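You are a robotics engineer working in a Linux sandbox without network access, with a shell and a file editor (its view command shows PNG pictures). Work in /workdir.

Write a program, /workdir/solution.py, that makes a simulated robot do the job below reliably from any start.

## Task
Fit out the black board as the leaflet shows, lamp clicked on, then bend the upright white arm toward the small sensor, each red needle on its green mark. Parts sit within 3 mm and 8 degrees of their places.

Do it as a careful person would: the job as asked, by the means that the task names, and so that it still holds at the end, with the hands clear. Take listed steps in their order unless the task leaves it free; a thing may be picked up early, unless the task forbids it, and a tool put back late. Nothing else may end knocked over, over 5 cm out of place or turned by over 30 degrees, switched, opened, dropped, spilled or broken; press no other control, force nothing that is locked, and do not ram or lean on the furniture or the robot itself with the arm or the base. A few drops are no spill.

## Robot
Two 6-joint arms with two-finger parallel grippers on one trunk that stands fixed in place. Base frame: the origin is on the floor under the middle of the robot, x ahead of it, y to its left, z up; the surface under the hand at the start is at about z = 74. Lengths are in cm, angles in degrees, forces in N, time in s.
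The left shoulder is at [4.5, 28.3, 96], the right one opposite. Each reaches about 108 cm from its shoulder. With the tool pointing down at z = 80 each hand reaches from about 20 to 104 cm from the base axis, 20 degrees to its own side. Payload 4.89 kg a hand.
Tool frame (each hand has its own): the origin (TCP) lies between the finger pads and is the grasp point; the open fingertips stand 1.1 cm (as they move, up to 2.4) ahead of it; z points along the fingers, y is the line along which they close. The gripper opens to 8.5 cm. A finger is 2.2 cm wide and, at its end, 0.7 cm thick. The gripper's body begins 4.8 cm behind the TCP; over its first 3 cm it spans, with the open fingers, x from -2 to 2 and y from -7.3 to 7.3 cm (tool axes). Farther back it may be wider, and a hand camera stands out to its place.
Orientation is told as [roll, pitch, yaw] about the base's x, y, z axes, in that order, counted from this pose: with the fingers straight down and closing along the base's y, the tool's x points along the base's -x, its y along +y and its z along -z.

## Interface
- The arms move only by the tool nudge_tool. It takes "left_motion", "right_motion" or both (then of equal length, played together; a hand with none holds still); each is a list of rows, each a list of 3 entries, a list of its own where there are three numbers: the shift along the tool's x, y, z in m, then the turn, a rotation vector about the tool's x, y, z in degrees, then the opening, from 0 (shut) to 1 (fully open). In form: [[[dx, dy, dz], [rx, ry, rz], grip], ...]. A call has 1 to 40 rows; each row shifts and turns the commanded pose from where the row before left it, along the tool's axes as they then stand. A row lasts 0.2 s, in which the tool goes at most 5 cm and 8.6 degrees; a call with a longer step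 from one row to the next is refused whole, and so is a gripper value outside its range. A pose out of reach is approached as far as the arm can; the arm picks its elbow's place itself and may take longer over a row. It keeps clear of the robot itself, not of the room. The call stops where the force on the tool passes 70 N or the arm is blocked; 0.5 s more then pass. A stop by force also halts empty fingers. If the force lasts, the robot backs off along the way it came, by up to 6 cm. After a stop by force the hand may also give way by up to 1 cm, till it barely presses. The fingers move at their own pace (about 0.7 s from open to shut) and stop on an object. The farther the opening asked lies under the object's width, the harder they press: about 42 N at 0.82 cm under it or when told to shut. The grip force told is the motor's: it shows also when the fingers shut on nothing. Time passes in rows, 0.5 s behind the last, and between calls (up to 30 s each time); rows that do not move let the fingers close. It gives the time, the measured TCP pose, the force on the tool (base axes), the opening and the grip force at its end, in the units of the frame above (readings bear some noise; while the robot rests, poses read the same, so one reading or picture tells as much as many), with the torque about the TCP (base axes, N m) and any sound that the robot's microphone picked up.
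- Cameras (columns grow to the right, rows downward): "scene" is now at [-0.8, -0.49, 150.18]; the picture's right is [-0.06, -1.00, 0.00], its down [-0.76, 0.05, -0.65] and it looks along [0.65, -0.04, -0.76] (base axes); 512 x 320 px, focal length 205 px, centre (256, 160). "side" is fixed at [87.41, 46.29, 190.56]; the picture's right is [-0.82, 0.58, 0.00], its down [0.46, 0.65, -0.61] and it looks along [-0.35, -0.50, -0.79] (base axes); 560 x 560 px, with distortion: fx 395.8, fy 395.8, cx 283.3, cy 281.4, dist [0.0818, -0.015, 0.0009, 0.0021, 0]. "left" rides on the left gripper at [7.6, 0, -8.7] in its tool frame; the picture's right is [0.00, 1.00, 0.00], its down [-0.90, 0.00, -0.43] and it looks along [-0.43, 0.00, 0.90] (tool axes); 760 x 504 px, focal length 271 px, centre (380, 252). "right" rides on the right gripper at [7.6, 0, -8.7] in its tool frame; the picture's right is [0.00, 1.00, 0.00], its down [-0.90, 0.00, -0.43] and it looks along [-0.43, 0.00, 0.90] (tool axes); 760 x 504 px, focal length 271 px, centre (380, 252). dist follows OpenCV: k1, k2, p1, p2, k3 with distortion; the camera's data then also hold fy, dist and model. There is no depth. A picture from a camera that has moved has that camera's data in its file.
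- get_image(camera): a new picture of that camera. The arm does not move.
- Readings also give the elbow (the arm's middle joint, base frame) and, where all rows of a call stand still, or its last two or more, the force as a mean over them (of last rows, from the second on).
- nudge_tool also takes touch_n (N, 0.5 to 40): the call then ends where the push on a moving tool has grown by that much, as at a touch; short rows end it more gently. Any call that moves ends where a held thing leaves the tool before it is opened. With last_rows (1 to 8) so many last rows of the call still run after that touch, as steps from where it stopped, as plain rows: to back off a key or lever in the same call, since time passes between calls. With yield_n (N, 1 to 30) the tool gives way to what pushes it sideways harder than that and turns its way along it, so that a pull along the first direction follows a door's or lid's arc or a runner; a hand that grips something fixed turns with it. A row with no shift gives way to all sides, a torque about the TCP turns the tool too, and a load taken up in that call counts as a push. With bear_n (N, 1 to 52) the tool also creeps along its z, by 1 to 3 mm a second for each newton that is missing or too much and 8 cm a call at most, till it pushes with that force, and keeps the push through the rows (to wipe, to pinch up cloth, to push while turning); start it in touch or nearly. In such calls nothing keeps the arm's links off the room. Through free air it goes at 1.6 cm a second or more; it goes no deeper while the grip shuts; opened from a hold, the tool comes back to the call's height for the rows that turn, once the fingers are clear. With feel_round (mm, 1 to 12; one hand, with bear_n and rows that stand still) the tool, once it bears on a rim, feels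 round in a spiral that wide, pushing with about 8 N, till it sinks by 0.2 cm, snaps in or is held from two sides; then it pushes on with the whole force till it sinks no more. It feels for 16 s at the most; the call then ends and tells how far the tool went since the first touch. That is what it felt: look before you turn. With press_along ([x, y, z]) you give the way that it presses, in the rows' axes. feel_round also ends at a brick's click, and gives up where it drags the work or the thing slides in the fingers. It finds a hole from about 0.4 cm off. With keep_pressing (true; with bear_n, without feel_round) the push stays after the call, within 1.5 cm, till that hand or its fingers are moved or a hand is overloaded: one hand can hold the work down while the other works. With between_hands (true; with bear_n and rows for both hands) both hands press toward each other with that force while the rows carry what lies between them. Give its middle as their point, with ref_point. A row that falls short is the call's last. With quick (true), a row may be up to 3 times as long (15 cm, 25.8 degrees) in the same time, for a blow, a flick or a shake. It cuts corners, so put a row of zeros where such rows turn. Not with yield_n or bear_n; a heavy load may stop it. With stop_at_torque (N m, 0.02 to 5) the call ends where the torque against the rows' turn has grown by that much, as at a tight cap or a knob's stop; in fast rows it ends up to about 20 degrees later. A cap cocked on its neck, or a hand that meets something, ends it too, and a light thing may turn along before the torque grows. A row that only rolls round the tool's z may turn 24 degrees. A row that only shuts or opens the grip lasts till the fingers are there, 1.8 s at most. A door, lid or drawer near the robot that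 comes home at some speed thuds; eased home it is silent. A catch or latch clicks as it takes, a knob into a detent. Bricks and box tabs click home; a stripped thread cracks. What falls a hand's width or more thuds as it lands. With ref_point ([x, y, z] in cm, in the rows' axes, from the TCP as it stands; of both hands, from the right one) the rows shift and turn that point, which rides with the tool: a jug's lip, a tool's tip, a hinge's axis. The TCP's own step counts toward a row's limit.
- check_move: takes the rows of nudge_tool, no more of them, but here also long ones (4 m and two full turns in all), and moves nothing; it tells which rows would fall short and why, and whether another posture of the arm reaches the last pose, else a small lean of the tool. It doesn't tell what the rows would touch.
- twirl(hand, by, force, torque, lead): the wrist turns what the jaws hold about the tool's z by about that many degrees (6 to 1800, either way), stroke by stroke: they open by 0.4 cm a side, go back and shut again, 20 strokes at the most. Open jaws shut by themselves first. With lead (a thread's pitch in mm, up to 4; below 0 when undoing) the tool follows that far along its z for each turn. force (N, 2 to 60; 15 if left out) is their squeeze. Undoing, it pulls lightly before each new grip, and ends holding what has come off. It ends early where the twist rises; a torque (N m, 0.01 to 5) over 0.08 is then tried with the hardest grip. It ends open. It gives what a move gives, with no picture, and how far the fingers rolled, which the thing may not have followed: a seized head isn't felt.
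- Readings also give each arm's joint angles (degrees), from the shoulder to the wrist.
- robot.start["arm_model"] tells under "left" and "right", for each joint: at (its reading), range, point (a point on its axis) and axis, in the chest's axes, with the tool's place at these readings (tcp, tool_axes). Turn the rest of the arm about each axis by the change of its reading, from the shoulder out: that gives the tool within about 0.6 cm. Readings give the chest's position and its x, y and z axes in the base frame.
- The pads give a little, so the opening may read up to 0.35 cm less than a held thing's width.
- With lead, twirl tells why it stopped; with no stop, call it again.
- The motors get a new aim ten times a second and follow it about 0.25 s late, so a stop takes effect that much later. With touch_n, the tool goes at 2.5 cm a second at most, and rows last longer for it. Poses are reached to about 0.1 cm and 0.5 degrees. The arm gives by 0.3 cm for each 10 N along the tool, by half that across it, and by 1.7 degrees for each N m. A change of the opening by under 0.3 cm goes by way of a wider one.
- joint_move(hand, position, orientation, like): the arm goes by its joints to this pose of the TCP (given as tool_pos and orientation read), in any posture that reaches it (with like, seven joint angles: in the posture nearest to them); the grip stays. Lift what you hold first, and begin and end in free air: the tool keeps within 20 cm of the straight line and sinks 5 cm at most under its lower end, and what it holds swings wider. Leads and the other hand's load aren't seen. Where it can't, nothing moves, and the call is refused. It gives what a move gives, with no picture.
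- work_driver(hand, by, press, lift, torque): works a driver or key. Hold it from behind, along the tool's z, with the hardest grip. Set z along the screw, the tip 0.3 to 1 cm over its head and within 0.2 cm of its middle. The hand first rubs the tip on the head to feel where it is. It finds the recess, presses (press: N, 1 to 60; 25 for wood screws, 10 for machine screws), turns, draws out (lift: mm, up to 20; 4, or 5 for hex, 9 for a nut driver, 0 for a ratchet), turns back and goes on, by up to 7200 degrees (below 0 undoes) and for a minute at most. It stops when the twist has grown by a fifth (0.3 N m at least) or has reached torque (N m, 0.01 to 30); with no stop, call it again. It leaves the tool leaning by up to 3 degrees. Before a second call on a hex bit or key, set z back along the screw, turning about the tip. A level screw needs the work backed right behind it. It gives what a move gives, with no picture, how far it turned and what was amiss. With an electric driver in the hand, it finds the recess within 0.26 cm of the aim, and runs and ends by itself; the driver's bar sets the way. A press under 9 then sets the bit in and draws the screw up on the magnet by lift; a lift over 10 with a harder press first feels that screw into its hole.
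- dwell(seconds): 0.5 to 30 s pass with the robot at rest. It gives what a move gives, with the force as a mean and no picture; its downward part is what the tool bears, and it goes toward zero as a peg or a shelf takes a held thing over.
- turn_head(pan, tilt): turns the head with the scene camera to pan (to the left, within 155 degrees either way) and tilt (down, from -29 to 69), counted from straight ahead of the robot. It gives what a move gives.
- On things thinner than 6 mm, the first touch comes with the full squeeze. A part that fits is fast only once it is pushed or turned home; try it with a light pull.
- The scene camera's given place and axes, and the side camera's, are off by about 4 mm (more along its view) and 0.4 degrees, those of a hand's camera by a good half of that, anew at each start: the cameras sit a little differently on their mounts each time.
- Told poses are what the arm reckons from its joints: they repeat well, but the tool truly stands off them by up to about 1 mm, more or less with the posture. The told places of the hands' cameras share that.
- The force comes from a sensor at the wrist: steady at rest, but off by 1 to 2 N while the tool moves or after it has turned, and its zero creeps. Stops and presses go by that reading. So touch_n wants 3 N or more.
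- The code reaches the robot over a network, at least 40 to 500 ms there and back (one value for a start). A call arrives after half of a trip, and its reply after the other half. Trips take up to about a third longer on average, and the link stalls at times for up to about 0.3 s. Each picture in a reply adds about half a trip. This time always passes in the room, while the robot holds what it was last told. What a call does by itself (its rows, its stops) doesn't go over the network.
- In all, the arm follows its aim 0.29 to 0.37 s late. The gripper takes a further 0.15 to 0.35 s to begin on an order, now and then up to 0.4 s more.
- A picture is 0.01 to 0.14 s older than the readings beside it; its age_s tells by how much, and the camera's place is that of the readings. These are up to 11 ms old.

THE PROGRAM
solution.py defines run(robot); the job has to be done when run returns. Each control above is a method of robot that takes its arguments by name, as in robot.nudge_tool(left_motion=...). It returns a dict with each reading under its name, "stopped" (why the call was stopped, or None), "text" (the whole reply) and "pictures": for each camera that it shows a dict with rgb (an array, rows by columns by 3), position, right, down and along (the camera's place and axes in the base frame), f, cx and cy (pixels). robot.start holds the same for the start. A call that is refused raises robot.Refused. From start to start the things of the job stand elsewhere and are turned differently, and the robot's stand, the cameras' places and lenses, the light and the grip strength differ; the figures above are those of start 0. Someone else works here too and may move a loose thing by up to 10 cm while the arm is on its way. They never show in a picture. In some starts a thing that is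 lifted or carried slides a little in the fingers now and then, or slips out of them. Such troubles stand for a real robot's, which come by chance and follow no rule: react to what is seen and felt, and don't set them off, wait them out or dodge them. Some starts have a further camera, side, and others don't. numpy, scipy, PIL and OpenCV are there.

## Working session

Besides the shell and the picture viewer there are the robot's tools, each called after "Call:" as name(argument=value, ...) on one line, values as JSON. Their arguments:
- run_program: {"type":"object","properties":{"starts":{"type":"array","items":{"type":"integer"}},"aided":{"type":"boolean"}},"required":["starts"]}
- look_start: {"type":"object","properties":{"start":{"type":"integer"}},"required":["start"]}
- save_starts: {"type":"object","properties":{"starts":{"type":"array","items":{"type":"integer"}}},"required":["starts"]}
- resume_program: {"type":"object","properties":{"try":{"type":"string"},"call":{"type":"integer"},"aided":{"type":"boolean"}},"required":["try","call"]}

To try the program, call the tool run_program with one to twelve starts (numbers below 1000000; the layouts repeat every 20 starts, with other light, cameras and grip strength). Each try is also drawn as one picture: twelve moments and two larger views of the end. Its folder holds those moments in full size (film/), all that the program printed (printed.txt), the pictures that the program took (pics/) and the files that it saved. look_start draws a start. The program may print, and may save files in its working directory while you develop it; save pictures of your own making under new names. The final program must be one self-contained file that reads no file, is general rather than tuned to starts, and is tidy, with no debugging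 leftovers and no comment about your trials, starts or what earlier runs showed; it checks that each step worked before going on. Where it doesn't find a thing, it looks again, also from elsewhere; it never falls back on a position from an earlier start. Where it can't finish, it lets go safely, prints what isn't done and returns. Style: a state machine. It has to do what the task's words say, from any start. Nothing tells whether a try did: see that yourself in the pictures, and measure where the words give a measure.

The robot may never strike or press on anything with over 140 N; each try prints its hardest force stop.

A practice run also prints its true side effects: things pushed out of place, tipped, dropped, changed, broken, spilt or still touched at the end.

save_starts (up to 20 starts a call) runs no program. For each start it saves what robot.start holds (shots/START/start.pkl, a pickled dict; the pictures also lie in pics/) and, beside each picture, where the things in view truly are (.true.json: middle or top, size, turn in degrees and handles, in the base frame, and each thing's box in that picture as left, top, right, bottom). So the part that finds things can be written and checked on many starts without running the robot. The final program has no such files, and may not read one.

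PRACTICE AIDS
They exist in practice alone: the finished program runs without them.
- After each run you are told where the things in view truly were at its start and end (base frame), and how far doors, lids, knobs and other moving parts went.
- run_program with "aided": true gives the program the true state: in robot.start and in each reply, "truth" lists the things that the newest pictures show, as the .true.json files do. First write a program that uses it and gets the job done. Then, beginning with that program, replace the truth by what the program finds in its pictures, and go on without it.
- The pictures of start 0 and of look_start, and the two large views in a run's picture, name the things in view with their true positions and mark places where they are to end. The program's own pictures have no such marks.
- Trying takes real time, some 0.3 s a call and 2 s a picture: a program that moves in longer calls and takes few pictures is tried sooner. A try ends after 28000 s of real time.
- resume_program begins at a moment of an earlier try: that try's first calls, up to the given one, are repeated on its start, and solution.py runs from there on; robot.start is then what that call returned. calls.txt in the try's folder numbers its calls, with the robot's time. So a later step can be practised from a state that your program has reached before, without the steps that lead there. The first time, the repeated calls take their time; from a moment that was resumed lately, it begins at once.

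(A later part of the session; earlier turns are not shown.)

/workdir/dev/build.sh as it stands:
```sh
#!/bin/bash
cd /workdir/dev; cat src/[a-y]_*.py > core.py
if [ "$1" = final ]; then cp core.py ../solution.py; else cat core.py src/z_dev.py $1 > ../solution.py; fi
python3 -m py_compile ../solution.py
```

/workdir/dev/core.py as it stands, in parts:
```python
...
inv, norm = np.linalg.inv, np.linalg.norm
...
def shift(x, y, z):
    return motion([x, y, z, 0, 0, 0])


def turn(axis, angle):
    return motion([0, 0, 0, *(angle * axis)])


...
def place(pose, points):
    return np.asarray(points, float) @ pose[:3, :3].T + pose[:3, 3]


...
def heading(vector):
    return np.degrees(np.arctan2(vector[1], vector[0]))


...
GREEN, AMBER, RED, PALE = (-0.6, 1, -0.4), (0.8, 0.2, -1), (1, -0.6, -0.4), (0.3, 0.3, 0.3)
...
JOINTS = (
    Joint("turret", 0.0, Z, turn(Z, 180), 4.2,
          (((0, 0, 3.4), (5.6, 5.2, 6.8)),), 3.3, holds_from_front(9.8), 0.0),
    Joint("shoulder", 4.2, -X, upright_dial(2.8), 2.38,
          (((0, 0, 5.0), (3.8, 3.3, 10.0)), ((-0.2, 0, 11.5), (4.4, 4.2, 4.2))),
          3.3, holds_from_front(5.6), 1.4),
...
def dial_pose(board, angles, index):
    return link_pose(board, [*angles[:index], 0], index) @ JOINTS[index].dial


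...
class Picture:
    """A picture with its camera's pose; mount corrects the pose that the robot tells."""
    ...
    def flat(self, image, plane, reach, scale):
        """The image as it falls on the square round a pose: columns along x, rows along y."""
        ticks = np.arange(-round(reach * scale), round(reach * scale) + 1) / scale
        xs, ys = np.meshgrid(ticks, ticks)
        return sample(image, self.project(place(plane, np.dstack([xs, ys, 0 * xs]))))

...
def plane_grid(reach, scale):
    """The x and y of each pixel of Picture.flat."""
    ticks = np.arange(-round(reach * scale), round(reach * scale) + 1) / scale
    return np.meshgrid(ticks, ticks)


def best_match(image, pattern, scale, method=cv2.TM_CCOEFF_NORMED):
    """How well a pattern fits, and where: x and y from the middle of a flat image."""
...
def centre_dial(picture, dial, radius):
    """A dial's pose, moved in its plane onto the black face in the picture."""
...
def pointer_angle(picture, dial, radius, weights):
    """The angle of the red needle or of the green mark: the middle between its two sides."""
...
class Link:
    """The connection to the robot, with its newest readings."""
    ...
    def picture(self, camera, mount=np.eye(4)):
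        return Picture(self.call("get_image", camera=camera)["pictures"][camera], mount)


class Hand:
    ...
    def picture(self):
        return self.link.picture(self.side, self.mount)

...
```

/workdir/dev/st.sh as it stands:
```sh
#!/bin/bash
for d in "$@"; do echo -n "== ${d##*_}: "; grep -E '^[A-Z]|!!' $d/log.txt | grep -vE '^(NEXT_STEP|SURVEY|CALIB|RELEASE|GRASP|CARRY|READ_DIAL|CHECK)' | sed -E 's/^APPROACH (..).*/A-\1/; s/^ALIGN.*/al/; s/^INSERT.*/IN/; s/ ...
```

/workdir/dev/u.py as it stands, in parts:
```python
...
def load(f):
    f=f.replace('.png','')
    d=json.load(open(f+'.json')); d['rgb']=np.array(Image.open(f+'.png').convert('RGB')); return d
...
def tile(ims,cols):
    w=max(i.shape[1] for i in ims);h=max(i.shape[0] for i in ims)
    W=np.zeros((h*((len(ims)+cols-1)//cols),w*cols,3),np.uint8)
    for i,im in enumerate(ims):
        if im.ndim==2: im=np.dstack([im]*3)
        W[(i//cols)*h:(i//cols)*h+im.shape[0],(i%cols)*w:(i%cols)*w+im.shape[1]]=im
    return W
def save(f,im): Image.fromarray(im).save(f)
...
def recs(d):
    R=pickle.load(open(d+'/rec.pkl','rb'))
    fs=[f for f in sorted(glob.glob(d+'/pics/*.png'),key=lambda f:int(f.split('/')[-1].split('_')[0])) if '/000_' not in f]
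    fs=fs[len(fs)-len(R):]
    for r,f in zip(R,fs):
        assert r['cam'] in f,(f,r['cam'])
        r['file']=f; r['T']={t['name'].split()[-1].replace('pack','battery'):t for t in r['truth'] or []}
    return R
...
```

Call:
run_program(starts=[20,21,22,23,24,25,26,27], aided=true)

```text
start 20: the program ran to its end; ended at 874 s after 420 calls; force stops 0; side effects: none; picture: runs/011_start20/film.png
truly, at the start (base frame, cm): battery pack middle [56.4, -38.9, 75.5], turned 43.0 degrees; sensor nest middle [73.0, 13.1, 75.2], turned 112.0 degrees; small target sensor middle [68.9, 25.9, 75.1], turned 94.0 degrees; warning lamp middle [75.8, -30.5, 76.1], turned 166.0 degrees; teaching arm wrist middle [64.0, -13.8, 108.7], turned to -0.0 degrees (shut -15.0, open 90.0); teaching arm elbow middle [64.0, -13.8, 100.2], turned to -0.0 degrees (shut -15.0, open 90.0); teaching arm shoulder middle [63.9, -13.8, 89.5], turned to 0.0 degrees (shut -15.0, open 60.0); teaching arm turret middle [63.8, -13.8, 82.2], turned to 0.0 degrees (shut -30.0, open 60.0); leaflet middle [90.5, 16.0, 87.3], turned -83.0 degrees
truly, at the end (base frame, cm): battery pack middle [51.7, -10.8, 77.0], turned -90.0 degrees; sensor nest middle [52.1, 6.9, 76.7], turned -90.0 degrees; small target sensor middle [52.0, 6.9, 78.4], turned 90.0 degrees; warning lamp middle [66.0, 10.5, 78.6], turned 153.0 degrees; large setting master middle [43.1, 60.2, 75.8], turned -90.0 degrees; blue tray middle [68.3, 68.7, 75.4], turned -90.0 degrees; vacuum manifold middle [46.5, -85.3, 74.6], turned -90.0 degrees
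truly, parts that move: teaching arm wrist turns from -15 (shut) to 90 (open) degrees: -0 at the start, -0 to 46.9 on the way, 46.7 at the end; teaching arm elbow turns from -15 (shut) to 90 (open) degrees: -0 at the start, -0 to 60.7 on the way, 59.9 at the end; teaching arm shoulder turns from -15 (shut) to 60 (open) degrees: 0 at the start, -0.2 to 46.2 on the way, 46.1 at the end; teaching arm turret turns from -30 (shut) to 60 (open) degrees: 0 at the start, -0.1 to 31.1 on the way, 30.9 at the end
CARRY: the right hand fell short: held thing left the tool
CARRY: the left hand fell short: held thing left the tool
CARRY: the left hand fell short: held thing left the tool
CARRY: the right hand fell short: held thing left the tool
Not done: wrist

start 21: the program ran to its end; ended at 497 s after 256 calls; force stops 0; side effects: none; picture: runs/011_start21/film.png
truly, at the start (base frame, cm): battery pack middle [50.3, -3.0, 75.5], turned 94.0 degrees; sensor nest middle [59.0, 28.3, 75.2], turned -71.0 degrees; small target sensor middle [55.4, 15.3, 75.1], turned 144.0 degrees; warning lamp middle [49.4, -19.1, 76.1], turned -74.0 degrees; teaching arm elbow middle [69.0, -18.8, 100.2], turned to -0.0 degrees (shut -15.0, open 90.0); teaching arm wrist middle [69.0, -18.8, 108.7], turned to -0.0 degrees (shut -15.0, open 90.0); teaching arm shoulder middle [68.9, -18.8, 89.5], turned to 0.0 degrees (shut -15.0, open 60.0); teaching arm turret middle [68.8, -18.8, 82.2], turned to 0.0 degrees (shut -30.0, open 60.0); large setting master middle [48.1, 55.2, 75.8], turned -90.0 degrees; blue tray middle [73.3, 63.7, 75.4], turned -90.0 degrees
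truly, at the end (base frame, cm): battery pack middle [56.7, -15.8, 77.0], turned -90.0 degrees; sensor nest middle [57.1, 1.8, 76.7], turned 90.0 degrees; small target sensor middle [57.0, 1.9, 78.4], turned -90.0 degrees; warning lamp middle [71.0, 5.5, 78.6], turned -98.0 degrees; large setting master middle [48.1, 55.2, 75.8], turned -90.0 degrees; blue tray middle [73.3, 63.7, 75.4], turned -90.0 degrees; vacuum manifold middle [51.5, -90.3, 74.6], turned -90.0 degrees
truly, parts that move: teaching arm elbow turns from -15 (shut) to 90 (open) degrees: -0 at the start, -0 to 59 on the way, 59 at the end; teaching arm wrist turns from -15 (shut) to 90 (open) degrees: -0 at the start, -0 to 43.9 on the way, 43.9 at the end; teaching arm shoulder turns from -15 (shut) to 60 (open) degrees: 0 at the start, 0 to 45.9 on the way, 45.8 at the end; teaching arm turret turns from -30 (shut) to 60 (open) degrees: 0 at the start, -0.2 to 30.8 on the way, 30.3 at the end
CARRY: the right hand fell short: held thing left the tool
GRASP: the nest has moved
CARRY: the left hand fell short: held thing left the tool
CARRY: the left hand fell short: held thing left the tool
CARRY: the left hand fell short: held thing left the tool
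The board is fitted out and each needle is on its mark.

start 22: the program ran to its end; ended at 727 s after 361 calls; force stops 0; side effects: teach lamp on the floor; picture: runs/011_start22/film.png
truly, at the start (base frame, cm): battery pack middle [46.3, -14.3, 75.5], turned 44.0 degrees; sensor nest middle [46.5, 34.7, 75.2], turned 123.0 degrees; small target sensor middle [60.0, 38.6, 75.1], turned -98.0 degrees; warning lamp middle [42.5, -2.5, 76.1], turned 2.0 degrees; teaching arm wrist middle [64.0, -3.8, 108.7], turned to -0.0 degrees (shut -15.0, open 90.0); teaching arm elbow middle [64.0, -3.8, 100.2], turned to -0.0 degrees (shut -15.0, open 90.0); teaching arm shoulder middle [63.9, -3.8, 89.5], turned to 0.0 degrees (shut -15.0, open 60.0); teaching arm turret middle [63.9, -3.8, 82.2], turned to 0.0 degrees (shut -30.0, open 60.0); leaflet middle [79.8, 18.0, 87.3], turned -89.0 degrees; large setting master middle [43.1, 70.2, 75.8], turned -90.0 degrees
truly, at the end (base frame, cm): battery pack middle [51.7, -0.8, 77.0], turned 90.0 degrees; sensor nest middle [52.1, 16.8, 76.7], turned 90.0 degrees; small target sensor middle [52.0, 16.8, 78.4], turned 90.0 degrees; warning lamp middle [77.2, 46.2, 1.5], turned 40.0 degrees; vacuum manifold middle [46.5, -75.3, 74.6], turned -90.0 degrees; wrist adapter middle [46.5, -84.8, 77.5], turned -90.0 degrees; blue tray middle [68.3, 78.7, 75.4], turned -90.0 degrees
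truly, parts that move: teaching arm wrist turns from -15 (shut) to 90 (open) degrees: -0 at the start, -0 to -0 on the way, -0 at the end; teaching arm elbow turns from -15 (shut) to 90 (open) degrees: -0 at the start, -0 to -0 on the way, -0 at the end; teaching arm shoulder turns from -15 (shut) to 60 (open) degrees: 0 at the start, 0 to 0 on the way, 0 at the end; teaching arm turret turns from -30 (shut) to 60 (open) degrees: 0 at the start, 0 to 0 on the way, 0 at the end
CARRY: the right hand fell short: held thing left the tool
CARRY: the left hand fell short: held thing left the tool
CARRY: the left hand fell short: held thing left the tool
CARRY: the left hand fell short: held thing left the tool
The lamp is nowhere to be seen.
Not done: lamp, turret, shoulder, elbow, wrist

start 23: the program ran to its end; ended at 613 s after 316 calls; force stops 0; side effects: none; picture: runs/011_start23/film.png
truly, at the start (base frame, cm): battery pack middle [52.4, -22.6, 75.5], turned -154.0 degrees; sensor nest middle [62.9, 26.5, 75.2], turned -152.0 degrees; small target sensor middle [75.3, 16.1, 75.1], turned 4.0 degrees; warning lamp middle [55.5, -1.3, 76.1], turned -80.0 degrees; teaching arm elbow middle [74.0, -13.8, 100.2], turned to -0.0 degrees (shut -15.0, open 90.0); teaching arm wrist middle [74.0, -13.8, 108.7], turned to -0.0 degrees (shut -15.0, open 90.0); teaching arm shoulder middle [73.9, -13.8, 89.5], turned to 0.0 degrees (shut -15.0, open 60.0); teaching arm turret middle [73.8, -13.8, 82.2], turned to 0.0 degrees (shut -30.0, open 60.0)
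truly, at the end (base frame, cm): battery pack middle [61.7, -10.8, 77.0], turned -90.0 degrees; sensor nest middle [62.1, 6.8, 76.7], turned 90.0 degrees; small target sensor middle [62.1, 6.8, 78.4], turned -90.0 degrees; warning lamp middle [76.0, 10.5, 78.6], turned -87.0 degrees; large setting master middle [53.1, 60.2, 75.8], turned -90.0 degrees; vacuum manifold middle [56.5, -85.3, 74.6], turned -90.0 degrees; blue tray middle [78.3, 68.7, 75.4], turned -90.0 degrees
truly, parts that move: teaching arm elbow turns from -15 (shut) to 90 (open) degrees: -0 at the start, -0 to 59.7 on the way, 59.5 at the end; teaching arm wrist turns from -15 (shut) to 90 (open) degrees: -0 at the start, -0 to 45.2 on the way, 45.2 at the end; teaching arm shoulder turns from -15 (shut) to 60 (open) degrees: 0 at the start, 0 to 46.4 on the way, 46.4 at the end; teaching arm turret turns from -30 (shut) to 60 (open) degrees: 0 at the start, -0.1 to 30.5 on the way, 30.2 at the end
CARRY: the right hand fell short: held thing left the tool
CARRY: the right hand fell short: out of reach
CARRY: the left hand fell short: held thing left the tool
CARRY: the left hand fell short: held thing left the tool
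CARRY: the left hand fell short: held thing left the tool
The board is fitted out and each needle is on its mark.

start 24: the program ran to its end; ended at 811 s after 369 calls; force stops 0; side effects: none; picture: runs/011_start24/film.png
truly, at the start (base frame, cm): battery pack middle [51.2, -10.9, 75.5], turned -23.0 degrees; sensor nest middle [50.0, 47.8, 75.2], turned 164.0 degrees; small target sensor middle [46.1, 37.6, 75.1], turned 153.0 degrees; warning lamp middle [41.1, 3.8, 76.1], turned -51.0 degrees; teaching arm wrist middle [64.0, 1.2, 108.7], turned to -0.0 degrees (shut -15.0, open 90.0); teaching arm elbow middle [64.0, 1.2, 100.2], turned to -0.0 degrees (shut -15.0, open 90.0); teaching arm shoulder middle [63.9, 1.2, 89.5], turned to 0.0 degrees (shut -15.0, open 60.0); teaching arm turret middle [63.9, 1.2, 82.2], turned to 0.0 degrees (shut -30.0, open 60.0); leaflet middle [86.8, 32.5, 87.3], turned -106.0 degrees; large setting master middle [43.1, 75.2, 75.8], turned -90.0 degrees
truly, at the end (base frame, cm): battery pack middle [55.5, 13.8, 77.0], turned 0.0 degrees; sensor nest middle [50.0, 47.8, 75.2], turned 164.0 degrees; small target sensor middle [46.1, 37.6, 75.1], turned 153.0 degrees; warning lamp middle [41.1, 3.8, 76.1], turned -51.0 degrees; vacuum manifold middle [46.5, -70.3, 74.6], turned -90.0 degrees; large setting master middle [43.1, 75.2, 75.8], turned -90.0 degrees; wrist adapter middle [46.5, -79.8, 77.5], turned -90.0 degrees; blue tray middle [68.3, 83.7, 75.4], turned -90.0 degrees
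truly, parts that move: teaching arm wrist turns from -15 (shut) to 90 (open) degrees: -0 at the start, -0 to -0 on the way, -0 at the end; teaching arm elbow turns from -15 (shut) to 90 (open) degrees: -0 at the start, -0 to -0 on the way, -0 at the end; teaching arm shoulder turns from -15 (shut) to 60 (open) degrees: 0 at the start, 0 to 0 on the way, 0 at the end; teaching arm turret turns from -30 (shut) to 60 (open) degrees: 0 at the start, 0 to 0 on the way, 0 at the end
CARRY: the right hand fell short: held thing left the tool
Not done: battery, nest, sensor, lamp, turret, shoulder, elbow, wrist

start 25: the program ran to its end; ended at 608 s after 332 calls; force stops 0; side effects: none; picture: runs/011_start25/film.png
truly, at the start (base frame, cm): battery pack middle [43.2, 1.5, 75.5], turned -48.0 degrees; sensor nest middle [55.4, 27.4, 75.2], turned 75.0 degrees; small target sensor middle [43.1, 37.9, 75.1], turned 79.0 degrees; warning lamp middle [50.9, -21.7, 76.1], turned 77.0 degrees; teaching arm wrist middle [64.0, -8.8, 108.7], turned to -0.0 degrees (shut -15.0, open 90.0); teaching arm elbow middle [64.0, -8.8, 100.2], turned to -0.0 degrees (shut -15.0, open 90.0); teaching arm shoulder middle [63.9, -8.8, 89.5], turned to 0.0 degrees (shut -15.0, open 60.0); teaching arm turret middle [63.8, -8.8, 82.2], turned to 0.0 degrees (shut -30.0, open 60.0); leaflet middle [83.2, 19.4, 87.3], turned -86.0 degrees; blue tray middle [68.3, 73.7, 75.4], turned -90.0 degrees; large setting master middle [43.1, 65.2, 75.8], turned -90.0 degrees
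truly, at the end (base frame, cm): battery pack middle [51.7, -5.8, 77.0], turned 90.0 degrees; sensor nest middle [52.1, 11.8, 76.7], turned -90.0 degrees; small target sensor middle [52.1, 11.8, 78.4], turned 90.0 degrees; warning lamp middle [66.0, 15.5, 78.6], turned 103.0 degrees; large setting master middle [43.1, 65.2, 75.8], turned -90.0 degrees; vacuum manifold middle [46.5, -80.3, 74.6], turned -90.0 degrees; blue tray middle [68.3, 73.7, 75.4], turned -90.0 degrees; wrist adapter middle [46.5, -89.8, 77.5], turned -90.0 degrees
truly, parts that move: teaching arm wrist turns from -15 (shut) to 90 (open) degrees: -0 at the start, -0 to 44.5 on the way, 44.5 at the end; teaching arm elbow turns from -15 (shut) to 90 (open) degrees: -0 at the start, -0 to 59.5 on the way, 59.5 at the end; teaching arm shoulder turns from -15 (shut) to 60 (open) degrees: 0 at the start, 0 to 45.2 on the way, 45.2 at the end; teaching arm turret turns from -30 (shut) to 60 (open) degrees: 0 at the start, -0.1 to 30.9 on the way, 30.7 at the end
CARRY: the left hand fell short: held thing left the tool
CARRY: the left hand fell short: held thing left the tool
CARRY: the left hand fell short: held thing left the tool
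CARRY: the left hand fell short: held thing left the tool
INSERT: the left hand fell short: out of reach
INSERT: the left hand fell short: out of reach
INSERT: the left hand fell short: out of reach
The board is fitted out and each needle is on its mark.

start 26: the program ran to its end; ended at 606 s after 341 calls; force stops 0; side effects: teach lamp on the floor; picture: runs/011_start26/film.png
truly, at the start (base frame, cm): battery pack middle [60.6, -19.2, 75.5], turned 28.0 degrees; sensor nest middle [48.7, 25.8, 75.2], turned -6.0 degrees; small target sensor middle [60.8, 41.1, 75.1], turned -7.0 degrees; warning lamp middle [46.8, 9.8, 76.1], turned -147.0 degrees; teaching arm wrist middle [69.0, -3.8, 108.7], turned to -0.0 degrees (shut -15.0, open 90.0); teaching arm elbow middle [69.0, -3.8, 100.2], turned to -0.0 degrees (shut -15.0, open 90.0); teaching arm shoulder middle [68.9, -3.8, 89.5], turned to 0.0 degrees (shut -15.0, open 60.0); teaching arm turret middle [68.9, -3.8, 82.2], turned to 0.0 degrees (shut -30.0, open 60.0); large setting master middle [48.1, 70.2, 75.8], turned -90.0 degrees
truly, at the end (base frame, cm): battery pack middle [56.7, -0.8, 77.0], turned 90.0 degrees; sensor nest middle [57.1, 16.8, 76.7], turned 90.0 degrees; small target sensor middle [57.0, 16.8, 78.4], turned -90.0 degrees; warning lamp middle [51.3, -21.5, 2.1], turned -31.0 degrees; large setting master middle [48.1, 70.2, 75.8], turned -90.0 degrees; vacuum manifold middle [51.5, -75.3, 74.6], turned -90.0 degrees; wrist adapter middle [51.5, -84.8, 77.5], turned -90.0 degrees; blue tray middle [73.3, 78.7, 75.4], turned -90.0 degrees
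truly, parts that move: teaching arm wrist turns from -15 (shut) to 90 (open) degrees: -0 at the start, -0 to -0 on the way, -0 at the end; teaching arm elbow turns from -15 (shut) to 90 (open) degrees: -0 at the start, -0 to -0 on the way, -0 at the end; teaching arm shoulder turns from -15 (shut) to 60 (open) degrees: 0 at the start, 0 to 0 on the way, 0 at the end; teaching arm turret turns from -30 (shut) to 60 (open) degrees: 0 at the start, 0 to 0 on the way, 0 at the end
CARRY: the right hand fell short: held thing left the tool
CARRY: the left hand fell short: held thing left the tool
CARRY: the left hand fell short: held thing left the tool
CARRY: the left hand fell short: held thing left the tool
The lamp is nowhere to be seen.
Not done: lamp, turret, shoulder, elbow, wrist

start 27: the program ran to its end; ended at 607 s after 329 calls; force stops 0; side effects: none; picture: runs/011_start27/film.png
truly, at the start (base frame, cm): battery pack middle [47.6, -15.7, 75.5], turned 20.0 degrees; sensor nest middle [53.9, 29.9, 75.2], turned 79.0 degrees; small target sensor middle [55.9, 45.2, 75.1], turned 83.0 degrees; warning lamp middle [58.3, -22.3, 76.1], turned -8.0 degrees; teaching arm wrist middle [64.0, -3.8, 108.7], turned to -0.0 degrees (shut -15.0, open 90.0); teaching arm elbow middle [64.0, -3.8, 100.2], turned to -0.0 degrees (shut -15.0, open 90.0); teaching arm shoulder middle [63.9, -3.8, 89.5], turned to 0.0 degrees (shut -15.0, open 60.0); teaching arm turret middle [63.9, -3.8, 82.2], turned to 0.0 degrees (shut -30.0, open 60.0); leaflet middle [89.7, 39.4, 87.3], turned -86.0 degrees
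truly, at the end (base frame, cm): battery pack middle [51.7, -0.7, 77.0], turned -90.0 degrees; sensor nest middle [52.1, 16.9, 76.7], turned -90.0 degrees; small target sensor middle [52.2, 16.9, 78.4], turned -90.0 degrees; warning lamp middle [66.0, 20.5, 78.6], turned -127.0 degrees; large setting master middle [43.1, 70.2, 75.8], turned -90.0 degrees; vacuum manifold middle [46.5, -75.3, 74.6], turned -90.0 degrees; wrist adapter middle [46.5, -84.8, 77.5], turned -90.0 degrees; blue tray middle [68.3, 78.7, 75.4], turned -90.0 degrees
truly, parts that move: teaching arm wrist turns from -15 (shut) to 90 (open) degrees: -0 at the start, -0 to 44.4 on the way, 44.4 at the end; teaching arm elbow turns from -15 (shut) to 90 (open) degrees: -0 at the start, -0 to 61.2 on the way, 61.2 at the end; teaching arm shoulder turns from -15 (shut) to 60 (open) degrees: 0 at the start, 0 to 45.8 on the way, 45.4 at the end; teaching arm turret turns from -30 (shut) to 60 (open) degrees: 0 at the start, 0 to 32.5 on the way, 31.9 at the end
CARRY: the right hand fell short: held thing left the tool
CARRY: the left hand fell short: held thing left the tool
CARRY: the left hand fell short: held thing left the tool
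CARRY: the left hand fell short: held thing left the tool
INSERT: the left hand fell short: out of reach
The board is fitted out and each needle is on its mark.
```

```bash
cd /workdir/runs; ../dev/st.sh 011_*; grep -E 'MEAS .* wrist' 011_start20/log.txt | awk '{print $2,$4,$6,$8}' | tr '\n' ';'
```

```text
== start20: A-ba INJ  RECOVER battery SEARCH-ba A-ba al al IN A-ne INJ  RECOVER nest SEARCH-ne A-ne SETDOWN SEARCH-ne A-ne SETDOWN A-ne al al IN A-se INJ  RECOVER sensor SEARCH-se A-se al al IN A-la INJ  RECOVER lamp SEARCH-la A-la SETDOWN A-la al al IN Bt Bs Be Bw Bw Bw Bw Bw Bw Bw Bw Bw Bw Bw Bw Bw Bw GIVE_UP wrist 
== start21: A-ba INJ  RECOVER battery SEARCH-ba A-ba al al IN A-ne !! the nest has moved RECOVER nest SEARCH-ne A-ne INJ  RECOVER nest SEARCH-ne A-ne al al IN A-se INJ  RECOVER sensor SEARCH-se A-se al al IN A-la INJ  RECOVER lamp SEARCH-la A-la al al IN Bt Bs Be Bw INSPECT  
== start22: A-ba INJ  RECOVER battery SEARCH-ba A-ba al al IN A-ne INJ  RECOVER nest SEARCH-ne A-ne SETDOWN A-ne al al IN A-se INJ  RECOVER sensor SEARCH-se A-se al al IN A-la INJ  RECOVER lamp SEARCH-la GIVE_UP lamp 
== start23: A-ba INJ  RECOVER battery SEARCH-ba A-ba !! out of reach RECOVER battery SEARCH-ba A-ba al al IN A-ne INJ  RECOVER nest SEARCH-ne A-ne SETDOWN A-ne al al IN A-se INJ  RECOVER sensor SEARCH-se A-se SEARCH-se A-se al al IN A-la INJ  RECOVER lamp SEARCH-la A-la al al IN Bt Bs Be Bw INSPECT  
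== start24: A-ba INJ  RECOVER battery SEARCH-ba A-ba SETDOWN SEARCH-ba A-ba SETDOWN SEARCH-ba A-ba SETDOWN SEARCH-ba A-ba SETDOWN SEARCH-ba A-ba SETDOWN SEARCH-ba A-ba SETDOWN SEARCH-ba A-ba SETDOWN SEARCH-ba A-ba SETDOWN SEARCH-ba A-ba SETDOWN SEARCH-ba A-ba SETDOWN SEARCH-ba A-ba SETDOWN SEARCH-ba A-ba SETDOWN SEARCH-ba A-ba SETDOWN SEARCH-ba A-ba GIVE_UP battery 
== start25: A-ba INJ  RECOVER battery SEARCH-ba A-ba SETDOWN A-ba al al IN A-ne INJ  RECOVER nest SEARCH-ne A-ne al al IN A-se INJ  RECOVER sensor SEARCH-se A-se al al IN A-la INJ  RECOVER lamp SEARCH-la A-la al IN !! out of reach RECOVER lamp PUT_ASIDE lamp SETDOWN A-la al al IN !! out of reach RECOVER lamp PUT_ASIDE lamp SETDOWN A-la al al IN !! out of reach RECOVER lamp PUT_ASIDE lamp SETDOWN A-la al al IN Bt Bs Be Bw INSPECT  
== start26: A-ba INJ  RECOVER battery SEARCH-ba A-ba al al IN A-ne SEARCH-ne A-ne INJ  RECOVER nest SEARCH-ne A-ne al al IN A-se INJ  RECOVER sensor SEARCH-se A-se al al IN A-la INJ  RECOVER lamp SEARCH-la GIVE_UP lamp 
== start27: A-ba INJ  RECOVER battery SEARCH-ba A-ba SETDOWN A-ba al al IN A-ne INJ  RECOVER nest SEARCH-ne A-ne al al IN A-se INJ  RECOVER sensor SEARCH-se A-se al al IN A-la SEARCH-la A-la INJ  RECOVER lamp SEARCH-la A-la SETDOWN A-la al al IN !! out of reach RECOVER lamp PUT_ASIDE lamp SETDOWN A-la al al IN Bt Bs Be Be Bw INSPECT  
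read_dial 1.1 44.9 0.3;read_dial 42.4 44.9 42.9;read_dial 48.0 44.9 45.7;read_dial 42.0 44.9 42.5;read_dial 48.1 44.9 46.0;read_dial 41.0 44.9 41.9;read_dial 48.2 44.9 45.8;read_dial 41.8 44.9 42.2;read_dial 48.1 44.9 45.8;read_dial 41.2 44.9 42.4;read_dial 48.6 44.9 46.2;read_dial 40.8 44.9 41.9;read_dial 49.1 44.9 46.8;read_dial 40.4 44.9 41.5;read_dial 48.8 44.9 46.7;
```

```bash
cd /workdir/runs; for s in 22 26; do echo == $s; awk '/^CARRY lamp/{f=1} f' 011_start$s/log.txt | head -22 | cut -c1-170; done; echo; echo == 23; grep -B8 'out of reach' 011_start23/log.txt | cut -c1-170
```

```text
== 22
CARRY lamp
!! INJECT drop at 8 18
  #186 l 14  [59.39, 13.78, 83.99] [0.2, -0.1, -7.0] F [0.0, -0.7, 0.6] w 4.2  thud
  #187 l 3  [59.42, 13.75, 87.02] [0.2, -0.2, -7.0] F [-0.1, 0.3, -0.3] w 4.2  thud
  #188 l 1  [59.42, 13.75, 87.01] [0.2, -0.2, -7.0] F [-0.4, -0.2, 0.4] w 0.0  
!! TROUBLE the left hand fell short: held thing left the tool
RECOVER lamp
  #189 l 1  [59.42, 13.75, 87.01] [0.2, -0.2, -7.0] F [0.0, 0.0, 0.2] w 1.48  
  #190 l 12 {'touch_n': 10} [59.38, 13.76, 91.96] [0.2, -0.2, -7.0] F [0.8, -0.8, 0.1] w 1.48  
SEARCH lamp
  #191 l 9  [55.96, 17.16, 89.31] [-0.4, -17.4, -44.9] F [0.0, -1.1, 1.1] w 1.48  
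  #192 PIC 58 left [('lamp', [77.2, 46.2, 1.5], 40.0, 93)]
  #193 l 11  [54.55, 13.77, 89.36] [-0.1, -17.5, 0.0] F [0.9, 0.4, -1.3] w 1.48  
  #194 PIC 59 left [('lamp', [77.2, 46.2, 1.5], 40.0, 93)]
  #195 l 9  [55.94, 10.26, 89.38] [0.1, -17.5, 44.9] F [1.9, 1.4, -3.2] w 1.48  
  #196 PIC 60 left [('lamp', [77.2, 46.2, 1.5], 40.0, 93)]
      find_fallen 3 None
  #197 l 10  [59.44, 13.43, 91.68] [-0.1, -13.5, 90.2] F [1.8, 2.2, -4.7] w 1.48  
  #198 PIC 61 left [('lamp', [77.2, 46.2, 1.5], 40.0, 93)]
  #199 l 10  [62.92, 10.29, 89.37] [0.0, -17.3, 135.0] F [2.4, 3.4, -6.0] w 1.48  
  #200 PIC 62 left [('lamp', [77.2, 46.2, 1.5], 40.0, 93)]
  #201 l 33  [59.43, 18.66, 89.32] [0.0, -17.3, -90.0] F [0.4, -2.1, 4.1] w 1.48  
== 26
CARRY lamp
!! INJECT drop at 7 15
  #160 l 13  [66.59, 18.49, 83.97] [-0.2, -0.2, -8.1] F [0.1, 0.0, 0.4] w 4.16  thud, thud, thud
  #161 l 3  [66.58, 18.5, 87.04] [-0.2, -0.3, -8.1] F [-0.2, -0.1, -0.2] w 4.16  
  #162 l 1  [66.58, 18.5, 87.04] [-0.2, -0.3, -8.1] F [-0.8, -0.1, 0.0] w 0.0  
!! TROUBLE the left hand fell short: held thing left the tool
RECOVER lamp
  #163 l 1  [66.58, 18.5, 87.04] [-0.2, -0.3, -8.1] F [-0.4, -0.3, 0.1] w 1.49  
  #164 l 12 {'touch_n': 10} [66.59, 18.49, 91.9] [-0.2, -0.3, -8.1] F [-0.3, 0.2, -0.4] w 1.49  
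SEARCH lamp
  #165 l 9  [63.07, 21.97, 89.39] [-0.1, -17.2, -45.1] F [0.7, -0.8, 0.0] w 1.49  
  #166 PIC 51 left [('lamp', [51.3, -21.5, 2.1], -29.0, 166)]
  #167 l 7  [61.73, 18.51, 89.37] [0.1, -17.3, -0.1] F [0.1, -0.1, 0.7] w 1.49  
  #168 PIC 52 left [('lamp', [51.3, -21.5, 2.1], -29.0, 166)]
  #169 l 9  [63.07, 15.01, 89.3] [-0.1, -17.4, 45.1] F [-1.4, -0.2, 2.1] w 1.49  
  #170 PIC 53 left [('lamp', [51.3, -21.5, 2.1], -29.0, 166)]
      find_fallen 3 None
  #171 l 7  [66.59, 13.63, 89.3] [-0.2, -17.4, 90.0] F [-1.7, 0.8, 2.0] w 1.49  
  #172 PIC 54 left [('lamp', [51.3, -21.5, 2.1], -29.0, 166)]
  #173 l 9  [70.05, 14.99, 89.36] [-0.2, -17.5, 135.0] F [-1.7, 0.8, 2.5] w 1.49  
  #174 PIC 55 left [('lamp', [51.3, -21.5, 2.1], -29.0, 166)]
  #175 l 35  [66.61, 23.38, 89.35] [-0.1, -17.5, -90.0] F [1.4, -0.7, 0.0] w 1.49  

== 23
  #65 r 1  [52.83, -12.05, 85.45] [0.4, -27.6, -135.0] F [0.7, -11.9, 8.0] w 8.44  
  #66 r 16  [49.85, -11.24, 81.3] [0.2, -27.5, -20.7] F [1.2, -8.0, 5.3] w 8.44  
GRASP battery
  #67 r 13 {'touch_n': 6} [51.94, -12.15, 76.75] [0.2, -27.4, -20.8] F [-0.4, 0.1, 0.5] w 8.44  
  #68 r 1  [51.94, -12.14, 76.76] [0.3, -27.5, -20.8] F [-0.3, 0.4, 0.2] w 6.0  
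  #69 r 4  [51.94, -12.16, 79.7] [0.2, -27.4, -20.8] F [-0.3, -0.2, -0.7] w 6.0  
CARRY battery
  #70 r 27  [67.31, -2.49, 81.74] [-4.4, 61.7, 128.1] F [-5.5, 11.7, -6.2] w 6.0  
!! TROUBLE the right hand fell short: out of reach
```

```bash
cd /workdir/runs; echo == 25; awk '/^ALIGN lamp/{f=1} f' 011_start25/log.txt | head -24 | cut -c1-220; echo == 27;  awk '/^ALIGN lamp/{f=1} f' 011_start27/log.txt | head -18 | cut -c1-220; echo == 24; grep -E -B1 'find_fallen|transfer' 011_start24/log.txt | grep -vE '^--|^APP' | head -24 | cut -c1-170
```

```text
== 25
ALIGN lamp
  #184 PIC 52 left [('lamp', [66.0, 15.5, 80.7], 71.0, 1)]
      fit_part lamp [66.   15.51 80.79] yaw -9.9 lean 0.4 share 0.86
  #185 l 2  [65.77, 15.45, 81.59] [0.4, -0.1, -9.6] F [0.1, -0.7, -0.5] w 2.96  
  #186 l 2  [65.74, 15.57, 81.54] [0.2, 0.4, -10.1] F [0.4, -0.9, -0.6] w 2.96  
  #187 l 2  [65.66, 15.44, 81.52] [0.2, 0.4, -9.6] F [0.5, 0.0, -1.0] w 2.96  
  #188 l 2  [65.75, 15.47, 81.55] [0.0, -0.2, -9.6] F [-0.3, -0.5, -0.7] w 2.96  
  #189 l 2  [65.65, 15.41, 81.52] [0.3, 0.5, -9.6] F [-0.5, -1.1, -0.5] w 2.96  
  #190 l 2  [65.74, 15.56, 81.51] [0.5, 0.1, -9.6] F [-0.5, -0.7, -0.8] w 2.96  
INSERT lamp
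  #191 l 12 {'touch_n': 5} [65.84, 15.48, 80.13] [0.4, -0.2, -9.6] F [0.2, 0.5, -0.8] w 2.96 row 10 (left hand): the force on the tool changed by as much as  
  #192 l 2 {'bear_n': 30, 'feel_round': 2} [65.88, 15.45, 78.6] [0.4, -0.3, -9.5] F [0.1, -0.2, 2.7] w 2.91 row 2 (left hand): it sank and bears again, or is held from two  
  #193 l 8 {'bear_n': 30} [65.89, 15.44, 78.58] [0.6, -0.4, -9.5] F [-8.0, 3.5, 29.1] w 2.91  
  #194 l 7  [65.96, 15.47, 80.26] [0.4, -0.2, -9.5] F [0.3, -0.5, -0.5] w 2.91  
!! TROUBLE the left hand fell short: out of reach
RECOVER lamp
PUT_ASIDE lamp
  #195 l 4  [65.92, 15.49, 82.27] [0.4, -0.2, -9.5] F [0.5, 0.5, -0.4] w 2.91  
CARRY lamp
  #196 l 8  [55.14, 3.7, 80.21] [0.3, 0.3, 0.1] F [1.3, 1.0, 0.0] w 2.91  
SET_DOWN lamp
  #197 l 19 {'touch_n': 4} [55.16, 3.72, 77.82] [0.3, 0.3, 0.1] F [-1.0, -1.1, 1.3] w 2.91 row 15 (left hand): the force on the tool changed by as much as  
RELEASE lamp
  #198 l 1  [55.15, 3.72, 77.82] [0.3, 0.3, 0.1] F [-1.1, -1.3, 0.8] w 3.93  
== 27
ALIGN lamp
  #230 PIC 71 left [('lamp', [65.9, 20.6, 81.0], -146.0, 0)]
      fit_part lamp [66.06 20.64 81.03] yaw -9.8 lean 0.3 share 0.96
  #231 l 3 {'touch_n': 6} [66.07, 20.48, 81.29] [-0.1, 0.0, -10.4] F [0.3, -0.2, 0.3] w 3.0  
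ALIGN lamp
  #232 PIC 72 left [('lamp', [65.9, 20.5, 80.3], -146.0, 0)]
      fit_part lamp [66.05 20.49 80.32] yaw -10.3 lean 0.6 share 0.97
  #233 l 2  [66.09, 20.46, 81.31] [-0.1, 0.9, -9.9] F [0.1, -0.7, -0.4] w 3.0  
INSERT lamp
  #234 l 12 {'touch_n': 5} [66.13, 20.49, 80.43] [0.0, 0.8, -9.9] F [4.2, 0.5, -1.3] w 3.0 row 8 (left hand): the force on the tool changed by as much as w 
  #235 l 2 {'bear_n': 30, 'feel_round': 2} [66.21, 20.5, 78.61] [-0.5, 3.2, -10.0] F [0.4, 0.6, 5.0] w 3.0 row 2 (left hand): it sank and bears again, or is held from two  
  #236 l 8 {'bear_n': 30} [66.21, 20.48, 78.65] [-0.1, 3.1, -10.0] F [-7.8, 2.6, 31.1] w 3.0  
  #237 l 7  [66.22, 20.49, 79.98] [-0.2, 3.3, -9.9] F [0.1, 1.0, -0.6] w 3.0  
!! TROUBLE the left hand fell short: out of reach
RECOVER lamp
PUT_ASIDE lamp
  #238 l 4  [66.17, 20.48, 81.95] [-0.2, 3.3, -9.9] F [-0.2, 0.7, -0.6] w 3.0  
CARRY lamp
== 24
      transfer right grasp [0.   0.   2.49] yaw 180.0 lean 0.0 w 3.0 open 5.4 goal [-6.8 -7.5  1.5] yaw 90.0 lean 0.0 final True
  #42 PIC 15 left [('pack', [48.9, -13.6, 75.5], -28.0, 180)]
      find_fallen 3 [ 48.94 -13.81  75.66] yaw 152.2 lean 179.1
  #50 PIC 19 left [('pack', [48.9, -13.6, 75.5], -28.0, 180)]
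      find_fallen 7 [ 48.93 -13.76  75.69] yaw -28.4 lean 179.1
  #56 PIC 22 left [('pack', [48.9, -13.6, 75.5], -28.0, 180)]
      find_fallen 3 [ 48.85 -13.64  75.68] yaw -28.1 lean 179.7
  #62 PIC 25 left [('pack', [48.9, -13.6, 75.5], -28.0, 180)]
      find_fallen 6 [ 48.83 -13.65  75.7 ] yaw -28.2 lean 179.3
      transfer right grasp [ 0.    0.64 -1.26] yaw -90.0 lean 153.0 w 6.0 open 8.4 goal [-3.   2.   1.5] yaw 45.0 lean 90.0 final False
  #80 PIC 28 left [('pack', [55.6, 13.7, 77.0], 45.0, 90)]
      find_fallen 3 [55.49 13.7  77.22] yaw 45.4 lean 89.6
  #88 PIC 32 left [('pack', [55.6, 13.7, 77.0], 45.0, 90)]
      find_fallen 7 [55.5  13.71 77.22] yaw -134.7 lean 90.1
      transfer left grasp [-0.   -1.89 -0.  ] yaw 180.0 lean 90.0 w 3.0 open 5.4 goal [-3.   2.   1.5] yaw 180.0 lean 90.0 final False
  #104 PIC 35 left [('pack', [55.5, 13.8, 77.0], 1.0, 90)]
      find_fallen 3 [55.41 13.79 77.23] yaw -179.0 lean 90.1
  #112 PIC 39 left [('pack', [55.5, 13.8, 77.0], 1.0, 90)]
      find_fallen 7 [55.42 13.79 77.24] yaw -179.1 lean 90.4
      transfer left grasp [-0.   -1.89 -0.  ] yaw 180.0 lean 90.0 w 3.0 open 5.4 goal [-3.   2.   1.5] yaw 180.0 lean 90.0 final False
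  #127 PIC 42 left [('pack', [55.6, 13.8, 77.0], 1.0, 90)]
      find_fallen 3 [55.49 13.77 77.23] yaw 0.7 lean 89.6
  #135 PIC 46 left [('pack', [55.6, 13.8, 77.0], 1.0, 90)]
      find_fallen 7 [55.5  13.78 77.24] yaw -179.3 lean 90.2
```

```bash
cd /workdir/dev; cat u.py; cat > t11.py <<'E'
from core import *
import u,sys
R=[r for r in u.recs('../runs/011_start20') if r['joint']=='wrist' and r['state']=='read_dial'][:4]+[r for r in u.recs('../runs/010_start2') if r['joint']=='wrist' and r['state']=='read_dial'][:2]
ims=[]
for r in R:
    p=Picture(u.load(r['file']),r['mount']); d=centre_dial(p,dial_pose(r['board'],r['angles'],3),JOINTS[3].radius)
    im=np.clip(p.flat(p.rgb,d@shift(2,2,0),5,40),0,255).astype(np.uint8)
    for f in (.72,.92): cv2.circle(im,(120,120),int(f*1.79*40),(0,0,255),1)
    ims.append(im)
u.save(u.tile(ims,3),'/tmp/w.png')
E
python3 t11.py
```

```text
import numpy as np, cv2, json, pickle, glob
from PIL import Image
def load(f):
    f=f.replace('.png','')
    d=json.load(open(f+'.json')); d['rgb']=np.array(Image.open(f+'.png').convert('RGB')); return d
def proj(d,P):
    M=np.array([d['right'],d['down'],d['along']]); c=(np.array(P)-d['position'])@M.T
    return c[...,:2]/c[...,2:]*d['f']+[d['cx']-.5,d['cy']-.5]
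def rect(d,o,eu,ev,ur,vr,s,grid=1):
    u=np.arange(ur[0],ur[1],1/s);v=np.arange(vr[1],vr[0],-1/s)
    U,V=np.meshgrid(u,v); P=np.array(o)+U[...,None]*eu+V[...,None]*ev
    m=proj(d,P).astype(np.float32); im=cv2.remap(d['rgb'],m[...,0],m[...,1],cv2.INTER_CUBIC)
    if grid:
        for a in np.arange(np.ceil(ur[0]/grid)*grid,ur[1],grid):
            cv2.putText(im,'%g'%a,(int((a-ur[0])*s)-5,12),0,.4,(255,0,255))
            for b in np.arange(np.ceil(vr[0]/grid)*grid,vr[1],grid):
                cv2.circle(im,(int(round((a-ur[0])*s)),int(round((vr[1]-b)*s))),1,(255,0,255),-1)
        for b in np.arange(np.ceil(vr[0]/grid)*grid,vr[1],grid): cv2.putText(im,'%g'%b,(0,int((vr[1]-b)*s)+4),0,.4,(255,0,255))
    return im
def tile(ims,cols):
    w=max(i.shape[1] for i in ims);h=max(i.shape[0] for i in ims)
    W=np.zeros((h*((len(ims)+cols-1)//cols),w*cols,3),np.uint8)
    for i,im in enumerate(ims):
        if im.ndim==2: im=np.dstack([im]*3)
        W[(i//cols)*h:(i//cols)*h+im.shape[0],(i%cols)*w:(i%cols)*w+im.shape[1]]=im
    return W
def save(f,im): Image.fromarray(im).save(f)
def truth(s):
    th={}
    for c in ['scene','left','right','side']:
        for t in json.load(open(f'/workdir/shots/{s}/pics/000_{c}.true.json'))['things']: th[t['name']]=t
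    return th
X,Y,Z=np.eye(3)
def recs(d):
    R=pickle.load(open(d+'/rec.pkl','rb'))
    fs=[f for f in sorted(glob.glob(d+'/pics/*.png'),key=lambda f:int(f.split('/')[-1].split('_')[0])) if '/000_' not in f]
    fs=fs[len(fs)-len(R):]
    for r,f in zip(R,fs):
        assert r['cam'] in f,(f,r['cam'])
        r['file']=f; r['T']={t['name'].split()[-1].replace('pack','battery'):t for t in r['truth'] or []}
    return R
def crop(r,name,half=4.5,px=250,c=None):
    d=load(r['file']); c=np.array(r['T'][name]['centre']) if c is None else c; q=proj(d,c); s=d['f']/((c-d['position'])@d['along'])*half
    k=px/2/s; M=np.array([[-k,0,px/2+k*q[0]],[0,-k,px/2+k*q[1]]]); im=cv2.warpAffine(d['rgb'],M,(px,px),flags=cv2.INTER_CUBIC)
    cv2.putText(im,'%s %d'%(r['file'].split('/')[-3][3:],r['n']),(2,10),0,.35,(255,255,0)); return im,MTraceback (most recent call last):
  File "/workdir/dev/t11.py", line 10, in <module>
    u.save(u.tile(ims,3),'/tmp/w.png')
    ~~~~~~^^^^^^^^^^^^^^^^^^^^^^^^^^^^
  File "/workdir/dev/u.py", line 27, in save
    def save(f,im): Image.fromarray(im).save(f)
                    ~~~~~~~~~~~~~~~^^^^
    arr = obj.__array_interface__
          ^^^^^^^^^^^^^^^^^^^^^^^
AttributeError: 'str' object has no attribute '__array_interface__'
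```

```bash
cd /workdir/dev; sed -i "s#u.save(u.tile(ims,3),'/tmp/w.png')#u.save('/tmp/w.png',u.tile(ims,3))#" t11.py; python3 t11.py
```

```text
(no output)
```

View /tmp/w.png

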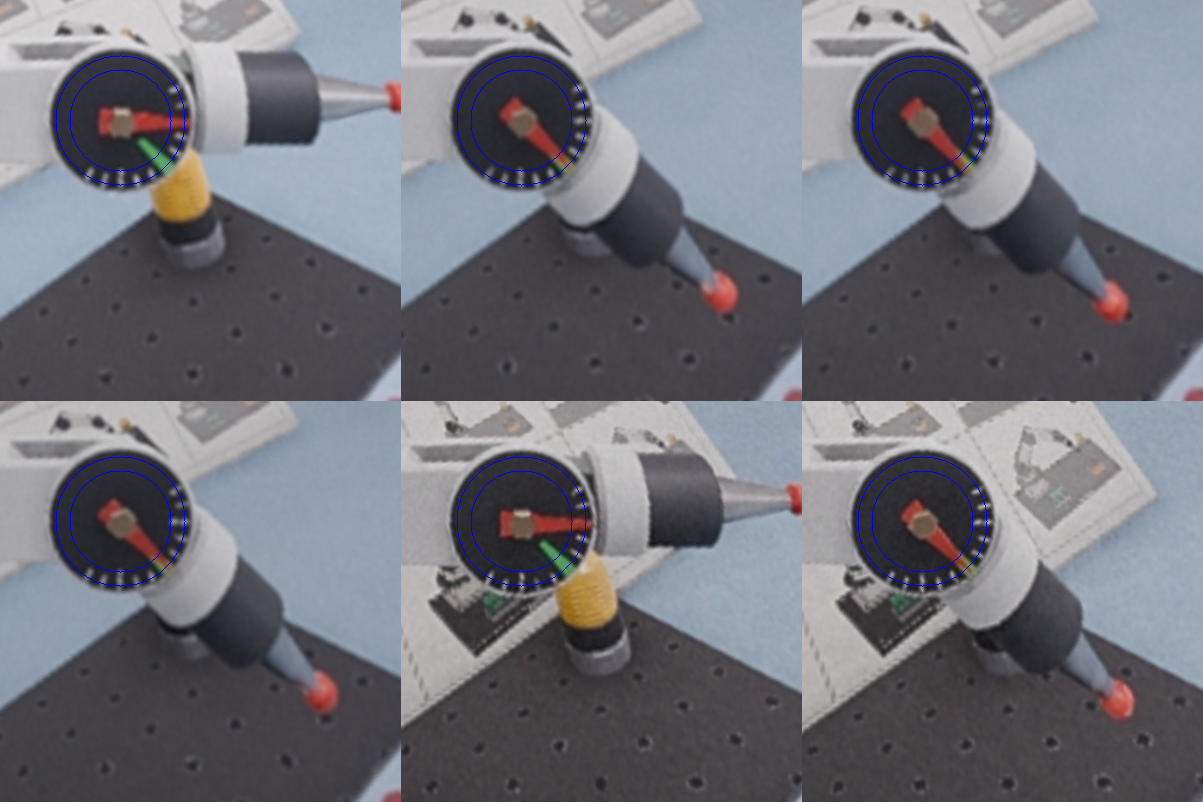

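```bash
cd /workdir/dev; cat > t11.py <<'E'
from core import *
import u,sys,glob
np.set_printoptions(suppress=True,precision=2,linewidth=200)
def centre_disc(picture,image,plane,radius):
    radii = np.hypot(*plane_grid(radius + 0.15, 20))
    flat = picture.flat(image, plane, radius + 2, 20)
    score, spot = best_match(flat, np.clip((radius - radii) * 10, -1, 1), 20)
    return score,plane@shift(*spot,0)
O=[]
for d in sorted(glob.glob('../runs/01[01]_*')+glob.glob('../runs/008_*')):
  for r in u.recs(d):
    if r['joint']=='wrist' and r['state'] in('read_dial','inspect') and 'wrist' in r['T']:
        p=Picture(u.load(r['file']),r['mount']); a=list(r['angles']); tr=r['T']['wrist']['now']
        try: dl=centre_dial(p,dial_pose(r['board'],a,3),JOINTS[3].radius)
        except Trouble: continue
        a[3]=pointer_angle(p,dl@shift(0,0,.08),1.79,RED)
        g=dl@turn(Z,a[3])@shift(7.7,0,-1.35)
        s,b=centre_disc(p,(p.rgb@np.float32(RED)),g,0.55); q=place(inv(dl),b[:3,3])
        prev=r['T']['elbow']['now']+r['T']['shoulder']['now']-a[1]-a[2] if 'elbow' in r['T'] and 'shoulder' in r['T'] else np.nan
        O.append((int(d[8:11]),tr,a[3]-tr,heading(q)-tr,norm(q[:2]),s,prev))
O=np.array(O)
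for k in (8,10):
  m=(O[:,0]>=k)&(O[:,0]<k+2)
  for mm in (O[:,1]<10,O[:,1]>10): print(k,(m&mm).sum(),np.nanmean(O[m&mm],0),np.nanstd(O[m&mm],0),np.nanmin(O[m&mm],0),np.nanmax(O[m&mm],0),sep='\n  ')
E
python3 t11.py
cat > x_lamp.py <<'E'

def run(robot):
    L=Link(robot); Link.call=_call
    def go(rows,**o):
        r=robot.nudge_tool(left_motion=[[[0,0,dz/100],[0,0,0],0.0] for dz in rows],**o)
        print(o,r['left_tool_pos'],r['left_force'],r['left_width'],r['left_grasp_force'],r.get('heard'),(r['stopped'] or '')[:200])
        t=robot.get_image(camera='left')['truth']; print('   ',[(x['centre'],x['tilt']) for x in t if 'lamp' in x['name']])
    go([0,0])
    go([0,0],bear_n=30,feel_round=2)
    go([0]*8,bear_n=30)
    go([0,0])
    for i in range(6): go([-.3,0,0])
E
./build.sh x_lamp.py; grep -n -E '^ *(189|19[0-3])\b' ../runs/011_start25/calls.txt | cut -c1-200
```

```text
8
  8
  [8.   0.4  0.91 0.09 7.78 0.78 0.41]
  [0.   0.07 0.51 0.11 0.06 0.01 0.16]
  [ 8.    0.3   0.12 -0.05  7.65  0.77  0.17]
  [8.   0.5  1.95 0.23 7.85 0.79 0.59]
8
  11
  [ 8.   44.25  0.94  0.63  7.84  0.84  0.96]
  [0.   0.8  0.84 0.4  0.03 0.01 0.49]
  [ 8.   43.1  -0.17 -0.03  7.77  0.82 -0.05]
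  [ 8.   45.7   2.67  1.2   7.88  0.86  1.62]
10
  9
  [10.56  0.31  0.24 -0.27  7.78  0.79  0.04]
  [0.5  0.03 0.36 0.05 0.04 0.   0.12]
  [10.    0.3  -0.17 -0.34  7.69  0.78 -0.1 ]
  [11.    0.4   0.95 -0.18  7.85  0.79  0.3 ]
10
  30
  [10.73 44.37  0.65  0.33  7.79  0.86  0.63]
  [0.44 1.43 1.15 0.44 0.04 0.02 0.42]
  [10.   41.5  -1.15 -0.37  7.66  0.78 -0.12]
  [11.   46.8   2.45  1.05  7.85  0.88  1.21]
189:189 352.8 s nudge_tool
190:190 354.0 s nudge_tool
191:191 356.6 s nudge_tool
192:192 360.2 s nudge_tool
193:193 362.5 s nudge_tool
```

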